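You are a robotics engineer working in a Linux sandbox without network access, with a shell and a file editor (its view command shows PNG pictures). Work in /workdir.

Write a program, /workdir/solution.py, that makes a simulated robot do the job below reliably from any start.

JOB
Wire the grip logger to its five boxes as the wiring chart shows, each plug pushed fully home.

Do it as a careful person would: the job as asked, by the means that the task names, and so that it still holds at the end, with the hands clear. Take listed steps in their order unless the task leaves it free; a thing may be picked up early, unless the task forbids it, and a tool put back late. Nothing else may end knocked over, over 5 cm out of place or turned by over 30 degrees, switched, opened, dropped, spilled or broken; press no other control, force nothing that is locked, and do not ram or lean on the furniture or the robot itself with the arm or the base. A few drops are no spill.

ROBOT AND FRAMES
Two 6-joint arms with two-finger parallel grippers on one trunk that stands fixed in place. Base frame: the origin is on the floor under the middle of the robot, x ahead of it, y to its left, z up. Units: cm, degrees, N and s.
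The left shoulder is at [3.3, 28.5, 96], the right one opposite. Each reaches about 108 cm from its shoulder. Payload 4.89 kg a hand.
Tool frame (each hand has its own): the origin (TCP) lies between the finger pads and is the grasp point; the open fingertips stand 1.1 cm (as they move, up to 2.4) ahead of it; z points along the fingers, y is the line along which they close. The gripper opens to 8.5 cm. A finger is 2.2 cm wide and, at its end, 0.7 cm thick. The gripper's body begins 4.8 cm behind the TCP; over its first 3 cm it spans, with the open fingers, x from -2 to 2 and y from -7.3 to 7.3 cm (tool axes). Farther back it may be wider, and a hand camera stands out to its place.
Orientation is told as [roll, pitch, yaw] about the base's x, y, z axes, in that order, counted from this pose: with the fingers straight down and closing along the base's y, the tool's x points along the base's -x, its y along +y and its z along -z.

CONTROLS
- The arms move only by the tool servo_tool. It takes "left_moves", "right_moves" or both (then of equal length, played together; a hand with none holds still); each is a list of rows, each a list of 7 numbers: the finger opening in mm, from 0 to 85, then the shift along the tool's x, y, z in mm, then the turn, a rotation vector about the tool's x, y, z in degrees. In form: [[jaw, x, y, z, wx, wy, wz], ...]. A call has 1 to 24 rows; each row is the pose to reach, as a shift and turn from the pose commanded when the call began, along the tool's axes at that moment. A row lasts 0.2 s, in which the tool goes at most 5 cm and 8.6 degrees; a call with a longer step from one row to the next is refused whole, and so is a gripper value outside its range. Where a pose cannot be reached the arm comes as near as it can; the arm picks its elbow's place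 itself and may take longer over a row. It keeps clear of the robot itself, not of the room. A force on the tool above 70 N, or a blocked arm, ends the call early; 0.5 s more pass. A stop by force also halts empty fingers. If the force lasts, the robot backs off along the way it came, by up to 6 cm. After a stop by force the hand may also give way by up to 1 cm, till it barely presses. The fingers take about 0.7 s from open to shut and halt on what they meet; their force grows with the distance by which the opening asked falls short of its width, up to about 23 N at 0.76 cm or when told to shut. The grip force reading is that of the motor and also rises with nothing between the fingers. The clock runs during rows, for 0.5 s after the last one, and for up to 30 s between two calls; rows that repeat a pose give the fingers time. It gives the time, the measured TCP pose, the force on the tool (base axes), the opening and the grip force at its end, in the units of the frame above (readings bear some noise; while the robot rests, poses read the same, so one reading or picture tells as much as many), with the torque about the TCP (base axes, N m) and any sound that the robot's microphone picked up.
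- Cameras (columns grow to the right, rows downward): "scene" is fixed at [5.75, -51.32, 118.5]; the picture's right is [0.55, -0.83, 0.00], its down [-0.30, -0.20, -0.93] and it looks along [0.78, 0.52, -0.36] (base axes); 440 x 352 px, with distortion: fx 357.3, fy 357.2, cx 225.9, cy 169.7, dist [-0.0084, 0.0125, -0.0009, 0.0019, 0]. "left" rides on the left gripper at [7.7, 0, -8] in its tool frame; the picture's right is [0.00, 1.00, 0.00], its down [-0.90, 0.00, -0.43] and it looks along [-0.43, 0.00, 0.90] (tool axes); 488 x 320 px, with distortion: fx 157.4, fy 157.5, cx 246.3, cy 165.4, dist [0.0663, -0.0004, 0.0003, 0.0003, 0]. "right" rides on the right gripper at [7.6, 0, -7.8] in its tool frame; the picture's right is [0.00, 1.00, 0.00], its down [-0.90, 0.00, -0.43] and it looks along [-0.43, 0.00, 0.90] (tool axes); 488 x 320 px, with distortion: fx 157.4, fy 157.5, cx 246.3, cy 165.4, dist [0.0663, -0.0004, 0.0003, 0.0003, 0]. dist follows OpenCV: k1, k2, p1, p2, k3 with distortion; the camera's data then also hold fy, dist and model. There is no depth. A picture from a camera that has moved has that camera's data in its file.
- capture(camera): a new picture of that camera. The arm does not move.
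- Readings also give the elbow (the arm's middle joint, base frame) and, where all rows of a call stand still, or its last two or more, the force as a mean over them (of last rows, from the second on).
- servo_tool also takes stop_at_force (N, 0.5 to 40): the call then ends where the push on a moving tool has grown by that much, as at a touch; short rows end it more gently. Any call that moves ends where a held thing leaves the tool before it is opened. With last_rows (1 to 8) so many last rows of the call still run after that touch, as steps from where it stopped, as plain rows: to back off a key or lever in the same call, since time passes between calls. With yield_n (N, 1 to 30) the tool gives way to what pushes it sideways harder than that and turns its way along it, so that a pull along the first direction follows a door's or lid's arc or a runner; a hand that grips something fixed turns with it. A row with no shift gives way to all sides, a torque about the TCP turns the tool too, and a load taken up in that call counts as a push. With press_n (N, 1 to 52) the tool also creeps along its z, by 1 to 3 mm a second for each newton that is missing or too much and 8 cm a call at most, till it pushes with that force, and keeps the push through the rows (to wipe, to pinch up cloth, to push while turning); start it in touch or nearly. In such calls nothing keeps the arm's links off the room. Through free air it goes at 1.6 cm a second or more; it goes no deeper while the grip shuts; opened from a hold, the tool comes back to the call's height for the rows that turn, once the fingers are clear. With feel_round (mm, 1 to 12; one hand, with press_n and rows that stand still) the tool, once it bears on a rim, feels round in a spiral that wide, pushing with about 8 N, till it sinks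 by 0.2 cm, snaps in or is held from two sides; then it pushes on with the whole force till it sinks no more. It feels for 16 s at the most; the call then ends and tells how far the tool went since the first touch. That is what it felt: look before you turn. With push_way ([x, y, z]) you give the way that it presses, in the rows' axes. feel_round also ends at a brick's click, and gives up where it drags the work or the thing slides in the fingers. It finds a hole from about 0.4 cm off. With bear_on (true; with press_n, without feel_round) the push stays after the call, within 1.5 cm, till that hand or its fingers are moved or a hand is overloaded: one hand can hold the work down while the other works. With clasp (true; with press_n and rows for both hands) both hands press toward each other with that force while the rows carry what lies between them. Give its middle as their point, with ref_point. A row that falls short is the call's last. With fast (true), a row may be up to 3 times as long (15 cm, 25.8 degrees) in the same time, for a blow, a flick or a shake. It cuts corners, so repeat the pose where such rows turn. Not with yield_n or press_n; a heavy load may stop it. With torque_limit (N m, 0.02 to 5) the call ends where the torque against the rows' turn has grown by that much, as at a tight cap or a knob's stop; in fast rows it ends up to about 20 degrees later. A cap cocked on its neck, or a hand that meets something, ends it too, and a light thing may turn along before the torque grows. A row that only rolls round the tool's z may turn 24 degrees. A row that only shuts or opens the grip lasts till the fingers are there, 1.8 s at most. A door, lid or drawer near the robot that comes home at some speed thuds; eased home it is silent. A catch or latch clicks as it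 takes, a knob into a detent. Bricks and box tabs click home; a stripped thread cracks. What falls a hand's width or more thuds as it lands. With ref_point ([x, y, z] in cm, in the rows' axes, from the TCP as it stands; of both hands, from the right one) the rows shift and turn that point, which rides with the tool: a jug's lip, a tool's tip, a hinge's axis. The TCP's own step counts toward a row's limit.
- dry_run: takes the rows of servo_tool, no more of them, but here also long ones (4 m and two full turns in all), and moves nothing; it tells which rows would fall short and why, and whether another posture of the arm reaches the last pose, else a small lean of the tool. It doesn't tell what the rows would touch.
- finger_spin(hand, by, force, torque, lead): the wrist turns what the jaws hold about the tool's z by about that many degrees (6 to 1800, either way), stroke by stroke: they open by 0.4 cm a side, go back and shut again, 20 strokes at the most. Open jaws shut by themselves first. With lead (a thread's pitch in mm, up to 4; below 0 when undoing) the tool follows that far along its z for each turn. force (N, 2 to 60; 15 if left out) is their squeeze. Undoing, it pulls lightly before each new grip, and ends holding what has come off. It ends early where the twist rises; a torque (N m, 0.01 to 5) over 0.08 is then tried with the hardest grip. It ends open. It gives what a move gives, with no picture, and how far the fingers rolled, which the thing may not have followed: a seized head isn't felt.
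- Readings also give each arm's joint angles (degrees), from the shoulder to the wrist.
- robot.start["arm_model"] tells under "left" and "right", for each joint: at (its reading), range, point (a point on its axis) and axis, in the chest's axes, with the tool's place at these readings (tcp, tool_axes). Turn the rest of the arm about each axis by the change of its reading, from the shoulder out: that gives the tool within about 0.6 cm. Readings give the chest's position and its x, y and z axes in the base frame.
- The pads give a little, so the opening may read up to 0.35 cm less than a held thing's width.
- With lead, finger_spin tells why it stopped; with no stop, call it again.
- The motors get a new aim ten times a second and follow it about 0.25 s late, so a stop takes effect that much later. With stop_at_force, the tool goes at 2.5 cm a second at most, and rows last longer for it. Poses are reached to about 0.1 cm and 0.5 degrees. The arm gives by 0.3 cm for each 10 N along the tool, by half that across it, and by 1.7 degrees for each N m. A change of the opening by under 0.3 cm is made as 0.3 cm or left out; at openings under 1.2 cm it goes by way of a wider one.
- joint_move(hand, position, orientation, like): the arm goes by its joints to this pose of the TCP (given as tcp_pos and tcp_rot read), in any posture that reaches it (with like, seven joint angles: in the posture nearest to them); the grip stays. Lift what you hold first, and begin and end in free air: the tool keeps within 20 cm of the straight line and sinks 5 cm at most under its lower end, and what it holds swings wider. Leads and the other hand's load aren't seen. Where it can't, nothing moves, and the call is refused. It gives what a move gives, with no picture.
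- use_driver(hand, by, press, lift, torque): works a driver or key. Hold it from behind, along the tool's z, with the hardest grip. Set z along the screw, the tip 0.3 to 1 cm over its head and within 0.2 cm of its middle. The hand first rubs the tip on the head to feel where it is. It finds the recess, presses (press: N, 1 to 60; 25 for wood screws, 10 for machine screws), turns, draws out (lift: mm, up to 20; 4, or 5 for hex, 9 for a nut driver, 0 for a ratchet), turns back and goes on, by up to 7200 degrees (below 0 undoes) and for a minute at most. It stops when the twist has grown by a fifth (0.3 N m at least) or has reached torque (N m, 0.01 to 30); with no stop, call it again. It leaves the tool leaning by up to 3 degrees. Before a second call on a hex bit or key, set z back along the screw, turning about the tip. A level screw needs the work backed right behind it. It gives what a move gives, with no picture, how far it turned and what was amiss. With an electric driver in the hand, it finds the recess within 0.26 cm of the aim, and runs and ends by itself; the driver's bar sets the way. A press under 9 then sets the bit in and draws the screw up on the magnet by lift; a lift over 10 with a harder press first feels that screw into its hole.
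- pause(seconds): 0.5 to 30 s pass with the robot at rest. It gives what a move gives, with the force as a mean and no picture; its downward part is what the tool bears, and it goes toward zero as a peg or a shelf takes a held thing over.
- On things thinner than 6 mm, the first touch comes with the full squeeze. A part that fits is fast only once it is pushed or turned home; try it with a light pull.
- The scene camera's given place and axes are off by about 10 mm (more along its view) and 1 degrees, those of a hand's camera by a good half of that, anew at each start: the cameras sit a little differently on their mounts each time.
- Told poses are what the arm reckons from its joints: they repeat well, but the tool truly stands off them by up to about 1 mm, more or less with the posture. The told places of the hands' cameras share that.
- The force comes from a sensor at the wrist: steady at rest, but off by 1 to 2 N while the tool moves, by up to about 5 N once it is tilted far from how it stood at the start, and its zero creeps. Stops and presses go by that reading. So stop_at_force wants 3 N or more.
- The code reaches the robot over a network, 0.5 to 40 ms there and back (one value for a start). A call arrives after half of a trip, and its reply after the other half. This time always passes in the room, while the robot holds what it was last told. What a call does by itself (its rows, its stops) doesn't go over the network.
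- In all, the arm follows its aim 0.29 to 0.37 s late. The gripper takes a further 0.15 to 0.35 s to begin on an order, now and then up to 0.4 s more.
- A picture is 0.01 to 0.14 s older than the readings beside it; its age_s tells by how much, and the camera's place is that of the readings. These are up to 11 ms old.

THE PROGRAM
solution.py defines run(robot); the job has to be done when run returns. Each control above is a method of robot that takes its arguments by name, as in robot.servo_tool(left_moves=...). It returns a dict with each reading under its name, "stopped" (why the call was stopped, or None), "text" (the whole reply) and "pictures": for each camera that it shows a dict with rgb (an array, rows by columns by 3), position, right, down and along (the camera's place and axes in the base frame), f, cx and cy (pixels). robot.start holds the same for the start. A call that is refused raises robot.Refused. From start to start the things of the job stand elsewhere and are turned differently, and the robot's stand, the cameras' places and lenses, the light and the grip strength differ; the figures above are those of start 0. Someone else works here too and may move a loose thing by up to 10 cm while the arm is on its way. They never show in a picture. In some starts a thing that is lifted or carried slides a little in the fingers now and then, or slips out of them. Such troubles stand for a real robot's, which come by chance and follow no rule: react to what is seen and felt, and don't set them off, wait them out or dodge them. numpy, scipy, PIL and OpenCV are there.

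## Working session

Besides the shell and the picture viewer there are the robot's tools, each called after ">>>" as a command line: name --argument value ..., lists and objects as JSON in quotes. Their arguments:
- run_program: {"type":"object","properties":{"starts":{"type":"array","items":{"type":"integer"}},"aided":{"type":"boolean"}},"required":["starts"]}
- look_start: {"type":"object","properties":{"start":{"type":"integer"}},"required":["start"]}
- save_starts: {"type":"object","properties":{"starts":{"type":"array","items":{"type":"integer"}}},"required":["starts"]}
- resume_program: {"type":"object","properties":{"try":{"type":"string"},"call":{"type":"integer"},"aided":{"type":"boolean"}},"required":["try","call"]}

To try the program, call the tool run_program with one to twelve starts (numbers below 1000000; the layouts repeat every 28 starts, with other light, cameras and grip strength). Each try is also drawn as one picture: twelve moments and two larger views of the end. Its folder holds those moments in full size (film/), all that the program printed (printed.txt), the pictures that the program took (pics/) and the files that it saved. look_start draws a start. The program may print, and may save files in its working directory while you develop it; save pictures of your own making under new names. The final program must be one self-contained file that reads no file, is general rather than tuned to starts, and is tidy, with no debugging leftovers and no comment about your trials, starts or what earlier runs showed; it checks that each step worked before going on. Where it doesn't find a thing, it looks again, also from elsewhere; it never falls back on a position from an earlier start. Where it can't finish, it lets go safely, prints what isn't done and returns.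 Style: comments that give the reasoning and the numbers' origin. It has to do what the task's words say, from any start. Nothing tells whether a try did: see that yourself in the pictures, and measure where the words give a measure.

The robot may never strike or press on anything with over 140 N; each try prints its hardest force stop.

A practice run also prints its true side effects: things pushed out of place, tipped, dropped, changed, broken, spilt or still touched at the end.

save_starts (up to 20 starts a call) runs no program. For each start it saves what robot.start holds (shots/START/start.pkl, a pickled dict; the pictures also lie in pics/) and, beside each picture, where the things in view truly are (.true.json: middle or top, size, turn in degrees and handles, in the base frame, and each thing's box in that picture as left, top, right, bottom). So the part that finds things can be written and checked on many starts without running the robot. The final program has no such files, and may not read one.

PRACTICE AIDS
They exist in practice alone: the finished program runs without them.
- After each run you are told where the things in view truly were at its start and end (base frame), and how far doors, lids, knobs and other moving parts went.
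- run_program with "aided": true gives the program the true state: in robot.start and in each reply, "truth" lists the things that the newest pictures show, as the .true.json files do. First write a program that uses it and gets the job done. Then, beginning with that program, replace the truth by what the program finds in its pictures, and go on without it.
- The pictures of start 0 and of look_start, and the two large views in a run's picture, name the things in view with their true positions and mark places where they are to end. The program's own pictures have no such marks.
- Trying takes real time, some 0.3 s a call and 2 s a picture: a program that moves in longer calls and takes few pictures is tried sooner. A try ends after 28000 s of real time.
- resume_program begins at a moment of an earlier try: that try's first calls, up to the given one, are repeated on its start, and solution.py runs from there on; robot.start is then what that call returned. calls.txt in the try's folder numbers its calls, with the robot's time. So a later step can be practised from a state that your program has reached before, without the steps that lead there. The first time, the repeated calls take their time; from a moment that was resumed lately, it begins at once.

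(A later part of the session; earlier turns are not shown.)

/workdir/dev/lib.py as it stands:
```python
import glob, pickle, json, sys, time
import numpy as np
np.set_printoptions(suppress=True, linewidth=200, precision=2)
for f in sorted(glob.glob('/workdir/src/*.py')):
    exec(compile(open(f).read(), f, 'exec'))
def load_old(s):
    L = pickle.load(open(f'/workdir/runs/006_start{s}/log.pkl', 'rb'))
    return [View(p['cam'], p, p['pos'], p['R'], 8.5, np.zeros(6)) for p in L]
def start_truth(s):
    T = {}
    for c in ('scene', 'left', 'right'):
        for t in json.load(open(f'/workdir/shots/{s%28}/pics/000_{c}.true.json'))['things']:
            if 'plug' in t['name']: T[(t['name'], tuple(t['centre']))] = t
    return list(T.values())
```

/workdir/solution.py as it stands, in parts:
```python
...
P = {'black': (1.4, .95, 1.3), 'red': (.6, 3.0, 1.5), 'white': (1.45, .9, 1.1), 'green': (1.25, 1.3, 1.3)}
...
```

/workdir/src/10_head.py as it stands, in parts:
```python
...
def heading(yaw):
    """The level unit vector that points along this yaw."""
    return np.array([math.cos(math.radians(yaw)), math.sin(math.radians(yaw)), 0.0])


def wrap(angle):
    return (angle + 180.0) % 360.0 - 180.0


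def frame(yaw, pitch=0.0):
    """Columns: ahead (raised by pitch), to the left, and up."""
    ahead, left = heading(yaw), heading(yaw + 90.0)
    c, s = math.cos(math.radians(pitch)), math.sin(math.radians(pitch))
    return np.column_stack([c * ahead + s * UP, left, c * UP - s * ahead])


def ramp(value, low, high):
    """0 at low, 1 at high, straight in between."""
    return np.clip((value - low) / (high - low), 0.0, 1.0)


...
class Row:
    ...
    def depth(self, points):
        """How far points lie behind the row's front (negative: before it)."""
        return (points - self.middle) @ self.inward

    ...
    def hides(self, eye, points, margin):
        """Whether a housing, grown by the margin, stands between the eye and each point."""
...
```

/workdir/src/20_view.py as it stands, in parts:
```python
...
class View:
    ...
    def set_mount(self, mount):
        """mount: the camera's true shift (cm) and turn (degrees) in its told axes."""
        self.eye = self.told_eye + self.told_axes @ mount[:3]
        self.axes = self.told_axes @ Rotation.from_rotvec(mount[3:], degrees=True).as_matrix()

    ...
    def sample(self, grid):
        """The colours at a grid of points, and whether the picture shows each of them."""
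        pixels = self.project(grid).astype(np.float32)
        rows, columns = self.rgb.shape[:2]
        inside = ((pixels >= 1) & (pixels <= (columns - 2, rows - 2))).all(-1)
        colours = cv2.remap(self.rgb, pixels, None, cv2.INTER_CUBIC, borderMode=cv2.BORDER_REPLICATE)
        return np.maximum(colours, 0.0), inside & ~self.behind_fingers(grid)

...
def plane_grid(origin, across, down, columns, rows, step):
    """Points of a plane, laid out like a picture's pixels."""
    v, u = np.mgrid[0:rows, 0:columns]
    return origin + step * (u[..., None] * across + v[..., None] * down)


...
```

View /workdir/view/a.png

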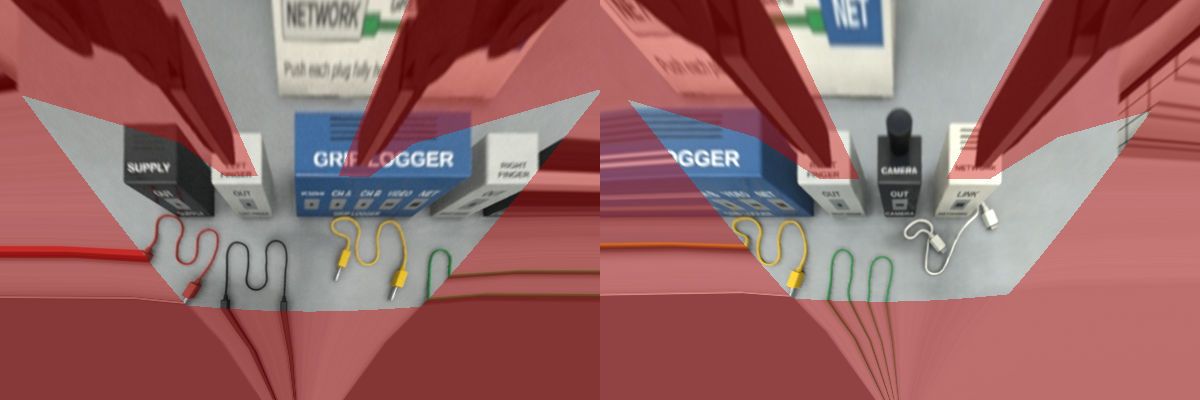

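```bash
cd /workdir; cat > src/30_plugs.py <<'EOF'

# ------------------------------------------------------------------ finding the plugs

PLAN_STEP = 0.1
PLAN_Z = BENCH_Z + 0.5    # between the middle of a lying cord and that of a lying plug
BOX_CORNERS = np.array([[x, y, z] for x in (-0.5, 0.5) for y in (-0.5, 0.5) for z in (-0.5, 0.5)])


@dataclass(eq=False)
class Plug:
    lead: str
    centre: np.ndarray    # of the body
    yaw: float            # the way that the pin points
    pitch: float = 0.0
    match: float = 1.0
    failures: int = 0

    @property
    def shape(self):
        return PLUGS[self.lead]

    @property
    def axes(self):
        return frame(self.yaw, self.pitch)

    def parts(self):
        return [self.centre + part @ self.axes.T for part in plug_parts(self.shape)]


def plug_parts(shape):
    """Corners of the body, the strain relief, the cord's beginning and the pin, in a plug's axes."""
    def ring(x, radius):
        return [(x, radius * math.cos(a), radius * math.sin(a)) for a in np.arange(8) * math.pi / 4]

    rear, front = -shape.length / 2, shape.length / 2
    body = BOX_CORNERS * (np.array([shape.length, shape.width, shape.height]) - 0.06)  # round edges
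    relief = ring(rear, 0.43) + ring(rear - RELIEF, 0.29)
    cord = ring(rear - RELIEF, CORD_RADIUS) + ring(rear - RELIEF - 0.5, CORD_RADIUS)
    if shape.round:
        pin = ring(front, shape.pin_width / 2) + ring(front + shape.pin, shape.pin_width / 2)
    else:
        pin = BOX_CORNERS * (shape.pin, shape.pin_width, shape.pin_height) + (front + shape.pin / 2, 0, 0)
    return [np.array(part) for part in (body, relief, cord, pin)]


def outside_by(corners, points):
    """How far 2-D points lie outside the convex hull of the corners (negative: inside)."""
    hull = corners[cv2.convexHull(corners.astype(np.float32), returnPoints=False).ravel()]
    sides = np.roll(hull, -1, axis=0) - hull
    normals = sides[:, ::-1] * (1, -1) / np.maximum(np.linalg.norm(sides, axis=1), 1e-9)[:, None]
    return (points @ normals.T - (hull * normals).sum(1)).max(-1)


def lead_colours(tint):
    """How much of each lead's colour (0 to 1) there is in colours given relative to the bench's.

    Each ramp's middle lies half way between the grey bench and the lead, so that an edge is
    found in the same place in a sharp picture and in a soft one.
    """
    red, green, blue = np.moveaxis(tint, -1, 0)
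    light = tint.mean(-1)
    scale = np.maximum(light, 0.5)
    plain = 1.0 - ramp((tint.max(-1) - tint.min(-1)) / scale, 0.25, 0.45)
    return {
        "red": ramp((red - 1.8 * green + 0.8 * blue) / scale, 0.15, 0.9) * (red > green),
        "yellow": ramp((green - blue) / scale, 0.15, 0.65) * ramp((red - green) / scale, -0.15, 0.0),
        "green": ramp((green - red) / scale, 0.12, 0.6) * ramp((green - blue) / scale, 0.0, 0.15),
        "black": ramp(light, 0.75, 0.35) * plain,
        "white": ramp(light, 1.06, 1.36) * plain,
    }


class Plan:
    """A view redrawn on the bench top, with the colour of each lead marked in it."""

    def __init__(self, view, row):
        self.view, self.row = view, row
        self.corner = np.array([row.middle[0] - BENCH_DEPTH, view.eye[1] - 34.0, PLAN_Z])
        self.grid = plane_grid(self.corner, heading(0.0), heading(90.0), 350, 680, PLAN_STEP)
        colours, self.shown = view.sample(self.grid)
        self.shown &= ~row.hides(view.eye, self.grid, 0.25)
        # Flatter than about 25 degrees a plug is a few pixels long and hides what lies behind it.
        away = np.linalg.norm(self.grid[..., :2] - view.eye[:2], axis=-1)
        self.slant = away / (view.eye[2] - PLAN_Z)
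        on_bench = self.grid - (self.grid - view.eye) * (PLAN_Z - BENCH_Z) / (PLAN_Z - view.eye[2])
        self.shown &= (self.slant < 2.1) & (row.depth(on_bench) > -BENCH_DEPTH + 0.3)
        for socket in row.sockets:
            if socket.filled:
                self.blank(seated_plug(socket, row))
        self.bench = np.median(colours[self.shown], axis=0) if self.shown.any() else np.ones(3)
        self.tint = colours / self.bench_colours(colours)
        self.colours = {lead: c * self.shown for lead, c in lead_colours(self.tint).items()}

    def bench_colours(self, colours):
        """The bare bench's colour at each place, so that soft shadows and the cast drop out."""
        local = np.broadcast_to(self.bench, colours.shape)
        for darkest, brightest in ((0.6, 1.2), (0.75, 1.1)):
            tint = colours / local
            light = tint.mean(-1)
            bare = self.shown & (light > darkest) & (light < brightest) & (np.ptp(tint, axis=-1) < 0.15)
            bare = cv2.erode(bare.astype(np.float32), np.ones((3, 3)))
            weight = cv2.GaussianBlur(bare, (0, 0), 13.0)[..., None]
            total = cv2.GaussianBlur(colours * bare[..., None], (0, 0), 13.0)
            local = (total + 0.01 * local) / (weight + 0.01)
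        return np.maximum(local, 1.0)

    def cast(self, points):
        """Where points appear in the plan (x, y), as seen from the camera."""
        eye = self.view.eye
        return eye[:2] + (points[..., :2] - eye[:2]) * (PLAN_Z - eye[2]) / (points[..., 2:] - eye[2])

    def cells(self, xy):
        return (xy - self.corner[:2]) / PLAN_STEP

    def blank(self, plug):
        shown = self.shown.astype(np.uint8)
        for part in plug.parts()[:2]:
            hull = cv2.convexHull(np.round(self.cells(self.cast(part))).astype(np.int32))
            cv2.fillConvexPoly(shown, hull, 0)
            cv2.polylines(shown, [hull], True, 0, 5)
        self.shown = shown > 0

    def window(self, xy, reach):
        column, line = np.round(self.cells(xy)).astype(int)
        n = int(reach / PLAN_STEP)
        return (slice(max(line - n, 0), max(line + n + 1, 0)),
                slice(max(column - n, 0), max(column + n + 1, 0)))

    def shows(self, xy):
        """Whether a plug at this place would be in plain sight."""
        near = self.window(xy, 1.5)
        shown = self.shown[near]
        return shown.size > 600 and shown.mean() > 0.9 and self.slant[near].mean() < 1.5

    def find_plugs(self, lead):
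        """The plugs of this colour that lie in sight, best match first."""
        # A body is at least 1.3 cm wide, a cord under 0.5 cm.
        thickness = cv2.distanceTransform((self.colours[lead] > 0.5).astype(np.uint8), cv2.DIST_L2, 5)
        thickness = cv2.GaussianBlur(thickness, (0, 0), 2.0) * PLAN_STEP
        found = []
        for _ in range(7):
            line, column = np.unravel_index(thickness.argmax(), thickness.shape)
            if thickness[line, column] < 0.3:
                break
            cv2.circle(thickness, (int(column), int(line)), 15, 0.0, -1)
            plug = self.fit_plug(lead, self.grid[line, column, :2])
            if plug.match > 0.5:
                found.append(plug)
        plugs = []
        for plug in sorted(found, key=lambda p: -p.match):
            if all(np.linalg.norm(plug.centre - other.centre) > 1.2 for other in plugs):
                plugs.append(plug)
        return plugs

    def fit_plug(self, lead, xy):
        """Fit the outline of a plug that lies flat to the colour round a place."""
        shape = PLUGS[lead]
        near = self.window(xy, 4.6)
        points = self.grid[near][..., :2].reshape(-1, 2)
        colour = self.colours[lead][near].ravel()
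        # Another lead may lie over the plug; black is left out, as shadows share it.
        others = [self.colours[k][near].ravel() for k in PLUGS if k not in (lead, "black")]
        trust = self.shown[near].ravel() * (1.0 - np.max(others, axis=0))
        z = BENCH_Z + shape.height / 2

        def outline(pose, where):
            parts = Plug(lead, np.array([pose[0], pose[1], z]), pose[2]).parts()
            body, relief, cord, pin = (outside_by(self.cast(part), where) for part in parts)
            return body, np.minimum(relief, cord), pin

        def misfit(pose, use):
            body, tail, pin = outline(pose, points[use])
            expected = 0.5 - 0.5 * np.tanh(np.minimum(body, tail) / 0.14)
            # The pin is chrome: it may show any colour, and may stand before the body.
            return (expected - colour[use]) * trust[use] * (0.3 + 0.7 * ramp(pin, -0.05, 0.15))

        start = xy + (self.view.eye[:2] - xy) * (z - PLAN_Z) / (self.view.eye[2] - PLAN_Z)
        sparse = np.flatnonzero(np.linalg.norm(points - xy, axis=1) < 3.0)[::5]
        rough = min(range(0, 180, 15), key=lambda a: sum(
            np.square(misfit((*start, a + half), sparse)).sum() for half in (0, 180)))
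        fits = []
        for yaw in (rough, rough + 180.0):
            pose = np.array([*start, yaw])
            for margin, every in ((0.9, 5), (0.45, 2)):
                body, tail, _ = outline(pose, points)
                use = np.flatnonzero(np.minimum(body, tail) < margin)[::every]
                if len(use) > 10:
                    pose = least_squares(misfit, pose, args=(use,), x_scale=(1, 1, 30), max_nfev=15,
                                         loss="soft_l1", f_scale=0.3, xtol=1e-4, ftol=1e-3).x
            body, tail, pin = outline(pose, points)

            def share(region, unseen):
                """Mean colour of a region; what can't be seen counts as the given value."""
                mixed = colour * trust + unseen * (1.0 - trust)
                return mixed[region].mean() if region.any() else unseen

            ahead = (points - self.cast(np.array([pose[0], pose[1], z]))) @ heading(pose[2])[:2]
            rim = (body > 0.15) & (body < 0.5) & (tail > 0.15) & (pin > 0.1)
            # Filled body, bare rim; the relief behind and nothing in front tell the way round.
            match = (share(body < -0.1, 0.4) - share(rim, 0.15)
                     + 0.3 * (share((tail < -0.05) & (body > 0.1), 0.5) - 1.0)
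                     - 0.3 * share((body > 0.2) & (body < 1.2) & (ahead > 0) & (pin < 0.1), 0.3)
                     * (0.5 if lead == "white" else 1.0))
            fits.append(Plug(lead, np.array([pose[0], pose[1], z]), wrap(pose[2]), match=match))
        return max(fits, key=lambda p: p.match)


def seated_plug(socket, row, gap=0.0):
    """The plug as it sits in its socket, with a gap between its body and the plate."""
    return Plug(socket.lead, socket.place - (socket.shape.length / 2 + gap) * row.inward, row.yaw)

EOF
cat >> dev/lib.py <<'EOF'
def true_plug(t):
    lead=t['name'].split()[0]; sh=PLUGS[lead]; yaw=wrap(t['yaw']+90)
    c=np.array(t['centre'],float)+heading(yaw)*(RELIEF-sh.pin)/2
    return Plug(lead,c,yaw,pitch=90-t['tilt'])
COL={'red':(255,0,0),'yellow':(255,255,0),'green':(0,255,0),'black':(80,80,255),'white':(255,255,255)}
def draw_plan(P,plugs=(),scale=1):
    a=(P.tint*130).clip(0,255); a[~P.shown]*=.4
    b=np.zeros_like(a)+P.shown[...,None]*30
    for k,c in P.colours.items(): b+=c[...,None]*np.array(COL[k])
    out=[]
    for im in (a,b):
        im=cv2.resize(im.clip(0,255).astype(np.uint8),None,fx=scale,fy=scale,interpolation=cv2.INTER_CUBIC)
        for p in plugs:
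            for part in p.parts():
                h=cv2.convexHull(np.round(((P.cells(P.cast(part))+.5)*scale-.5)*16).astype(np.int32)); cv2.polylines(im,[h],True,(0,255,255),1,cv2.LINE_AA,4)
        out.append(im.transpose(1,0,2)[::-1,::-1])
    return out
EOF
cat > dev/t5.py <<'EOF'
exec(open('/workdir/dev/lib.py').read())
ims=[]
for s in (0,4,22,23,26,15):
    V=load_old(s); pl,yaw,m=pickle.load(open(f'dev/cal{s}.pkl','rb')); row=Row(pl,yaw)
    T=[true_plug(t) for t in start_truth(s)]
    for i in (0,1,10,11):
        v=V[i]; v.set_mount(m[v.hand]); t=time.time(); P=Plan(v,row); t1=time.time(); out=[]; allp=[]
        for lead in PLUGS:
            F=P.find_plugs(lead); allp+=F
            for f in F:
                q=min([q for q in T if q.lead==lead],key=lambda q:np.linalg.norm(q.centre-f.centre))
                d=(f.centre-q.centre)@q.axes
                out.append('%s %.2f(%.2f %.2f %.0f)'%(lead[0],f.match,d[0],d[1],wrap(f.yaw-q.yaw)))
            for q in T:
                if q.lead==lead and P.shows(q.centre[:2]) and not any(np.linalg.norm(q.centre-f.centre)<1 for f in F): out.append('MISS '+lead)
        print(s,i,'%.1f %.1f'%(t1-t,time.time()-t1),' '.join(out))
        if (s,i) in ((4,10),(4,11),(15,11),(23,10)): ims.append(np.hstack(draw_plan(P,allp,1.25)))
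cv2.imwrite('view/a.png',np.vstack(ims)[...,::-1])
EOF
export OMP_NUM_THREADS=1 OPENBLAS_NUM_THREADS=1; python3 dev/t5.py
```

```text
0 0 0.9 2.3 b 0.81(-0.11 -0.17 0) b 0.69(-0.12 -0.03 -0) r 0.92(-0.18 0.02 1) r 0.90(-0.17 -0.06 0) y 0.93(-0.12 0.00 1)
0 1 0.5 2.3 b 0.85(-0.10 0.09 -1) b 0.58(-1.74 -0.37 -145) b 0.52(-5.08 -0.47 -22) y 0.92(-0.16 0.06 -2) y 0.89(-0.13 0.11 -0) w 0.54(-0.31 0.09 -1) g 0.95(-0.20 0.04 0) g 0.90(-0.06 0.08 1)
0 10 0.5 2.9 b 0.81(-0.09 0.15 0) b 0.77(-0.07 -0.02 -0) r 0.90(-0.12 -0.13 -4) r 0.88(-0.09 0.05 -1) y 0.95(-0.20 0.03 -0) y 0.94(-0.13 0.04 1) g 0.94(-0.19 -0.01 1) g 0.92(-0.03 0.07 2)
0 11 0.5 1.3 y 0.91(-0.06 0.09 -2) w 0.78(-0.23 0.03 0) w 0.77(-0.13 0.17 -0) g 0.84(-0.17 0.02 -1) g 0.82(-0.13 0.06 -0)
4 0 0.5 2.2 b 0.83(-0.24 0.03 0) r 0.83(-0.32 0.00 -1) r 0.74(-0.21 0.08 1) y 0.88(-0.30 0.20 2)
4 1 0.5 2.0 b 0.84(-0.14 0.12 -0) MISS black r 0.57(-0.07 -0.21 -5) y 0.90(-0.26 -0.10 -3) y 0.87(-0.32 0.07 -0) w 0.82(-0.95 1.06 -0) MISS white g 0.92(-0.27 0.08 1) g 0.90(-0.19 0.11 1)
4 10 0.5 3.5 b 0.69(-0.19 -0.03 -0) b 0.53(-0.17 0.19 1) r 0.79(-0.18 0.14 -2) r 0.75(-0.11 0.31 -2) y 0.87(-0.33 0.15 1) y 0.80(-0.30 0.05 -0) g 0.93(-0.41 0.53 4) g 0.85(-0.29 0.22 3)
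4 11 0.6 2.3 y 0.88(-0.28 -0.09 7) w 0.80(-0.20 -0.04 -0) w 0.69(-0.18 0.05 -0) g 0.88(-0.24 0.00 -1) g 0.83(-0.22 0.01 0)
22 0 0.5 2.6 b 0.83(-0.23 -0.08 1) b 0.82(-0.12 -0.15 2) r 0.85(-0.09 0.07 -1) r 0.78(-0.10 0.17 1) y 0.79(-0.17 0.05 2)
22 1 0.5 2.0 b 0.86(-0.09 0.17 -1) b 0.82(-0.03 0.06 1) y 0.90(-0.22 0.04 0) y 0.84(-0.28 0.11 0) MISS white g 0.86(-0.18 -0.01 1) g 0.84(-0.17 0.05 0)
22 10 0.5 2.1 b 0.82(-0.00 -0.03 -1) b 0.79(-0.09 0.09 0) r 0.86(-0.09 0.17 -2) y 0.90(-0.18 0.12 1) y 0.88(-0.16 0.05 1) g 0.86(-0.08 0.07 2)
22 11 0.5 1.6 y 0.88(-0.14 0.18 -1) w 0.85(-0.16 0.11 -0) w 0.74(-0.32 0.22 175) g 0.86(-0.09 0.07 -1) g 0.80(-0.20 0.09 -0)
23 0 0.5 1.8 b 0.76(-0.33 0.10 -4) r 0.88(-0.19 0.02 0) r 0.87(-0.08 -0.01 1) y 0.67(-0.48 0.13 -1)
23 1 0.5 3.2 b 0.71(-0.25 -0.17 -1) b 0.65(-0.22 0.09 1) r 0.86(-0.02 0.04 -1) y 0.86(-0.18 -0.00 -0) y 0.86(-0.12 -0.02 0) MISS white g 0.89(-0.21 -0.01 2) g 0.84(-0.15 0.07 1)
23 10 0.6 2.4 b 0.80(-0.10 0.01 -0) b 0.66(-0.27 0.01 -1) r 0.87(0.01 0.07 -1) r 0.86(-0.02 0.16 -0) y 0.91(-0.22 0.06 1) y 0.83(-0.32 0.03 0) g 0.89(-0.15 0.01 1)
23 11 0.5 2.9 b 0.76(-0.13 0.26 -1) y 0.88(-0.09 0.01 -3) y 0.66(-0.45 -0.66 137) y 0.62(-2.90 -2.10 108) w 0.86(-0.08 0.06 1) w 0.71(-0.11 0.20 179) g 0.93(-0.16 0.03 -0) g 0.84(-0.18 0.10 0)
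26 0 0.7 1.7 b 0.81(-0.03 -0.10 2) r 0.93(-0.09 0.01 0) r 0.89(-0.07 -0.08 0)
26 1 0.5 2.8 b 0.74(-0.11 -0.14 -1) b 0.70(-0.01 0.01 1) r 0.90(-0.14 -0.19 -4) r 0.81(-0.05 -0.05 -0) y 0.88(-0.33 -0.14 4) y 0.82(-0.17 -0.05 1) g 0.87(-0.11 -0.07 2) g 0.85(-0.09 0.00 3)
26 10 0.6 2.7 b 0.83(-0.05 -0.11 1) b 0.78(-0.05 -0.05 0) r 0.90(-0.10 -0.05 -1) r 0.90(0.00 0.07 -1) y 0.93(-0.11 -0.03 3) y 0.92(-0.11 -0.06 1) g 0.74(-0.11 0.04 3)
26 11 0.6 3.0 b 0.82(-0.00 0.11 -0) y 0.87(-0.02 -0.09 -2) y 0.85(-0.19 -0.12 -2) w 0.81(-0.24 0.05 179) w 0.65(0.01 -0.00 -2) g 0.82(-0.19 -0.10 -1) g 0.79(-0.11 -0.11 -1)
15 0 0.6 1.9 b 0.79(-0.19 -0.10 -1) b 0.69(-0.12 -0.01 -1) r 0.85(-0.17 -0.02 -1) r 0.79(-0.11 0.14 -1) y 0.75(-0.25 0.01 3)
15 1 0.5 2.3 b 0.79(-0.15 0.31 -1) y 0.89(-0.13 -0.05 -0) y 0.88(-0.06 -0.02 -1) w 0.78(-0.04 0.67 -1) w 0.69(-0.99 1.97 87) g 0.87(-0.13 -0.05 0) g 0.83(-0.18 -0.02 -0)
15 10 0.5 2.4 b 0.81(-0.17 0.17 0) b 0.79(-0.14 0.30 -0) r 0.85(-0.20 0.15 -2) y 0.89(-0.21 -0.05 0) y 0.84(-0.16 -0.04 1) w 0.55(-4.62 2.52 62) g 0.90(-0.21 0.03 2) g 0.88(-0.15 0.01 1)
15 11 0.5 2.6 y 0.74(-0.14 -0.07 -5) w 0.89(-0.57 0.18 2) w 0.78(-0.31 0.15 0) g 0.91(-0.16 0.03 -2) g 0.76(-0.14 -0.03 -5)
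```

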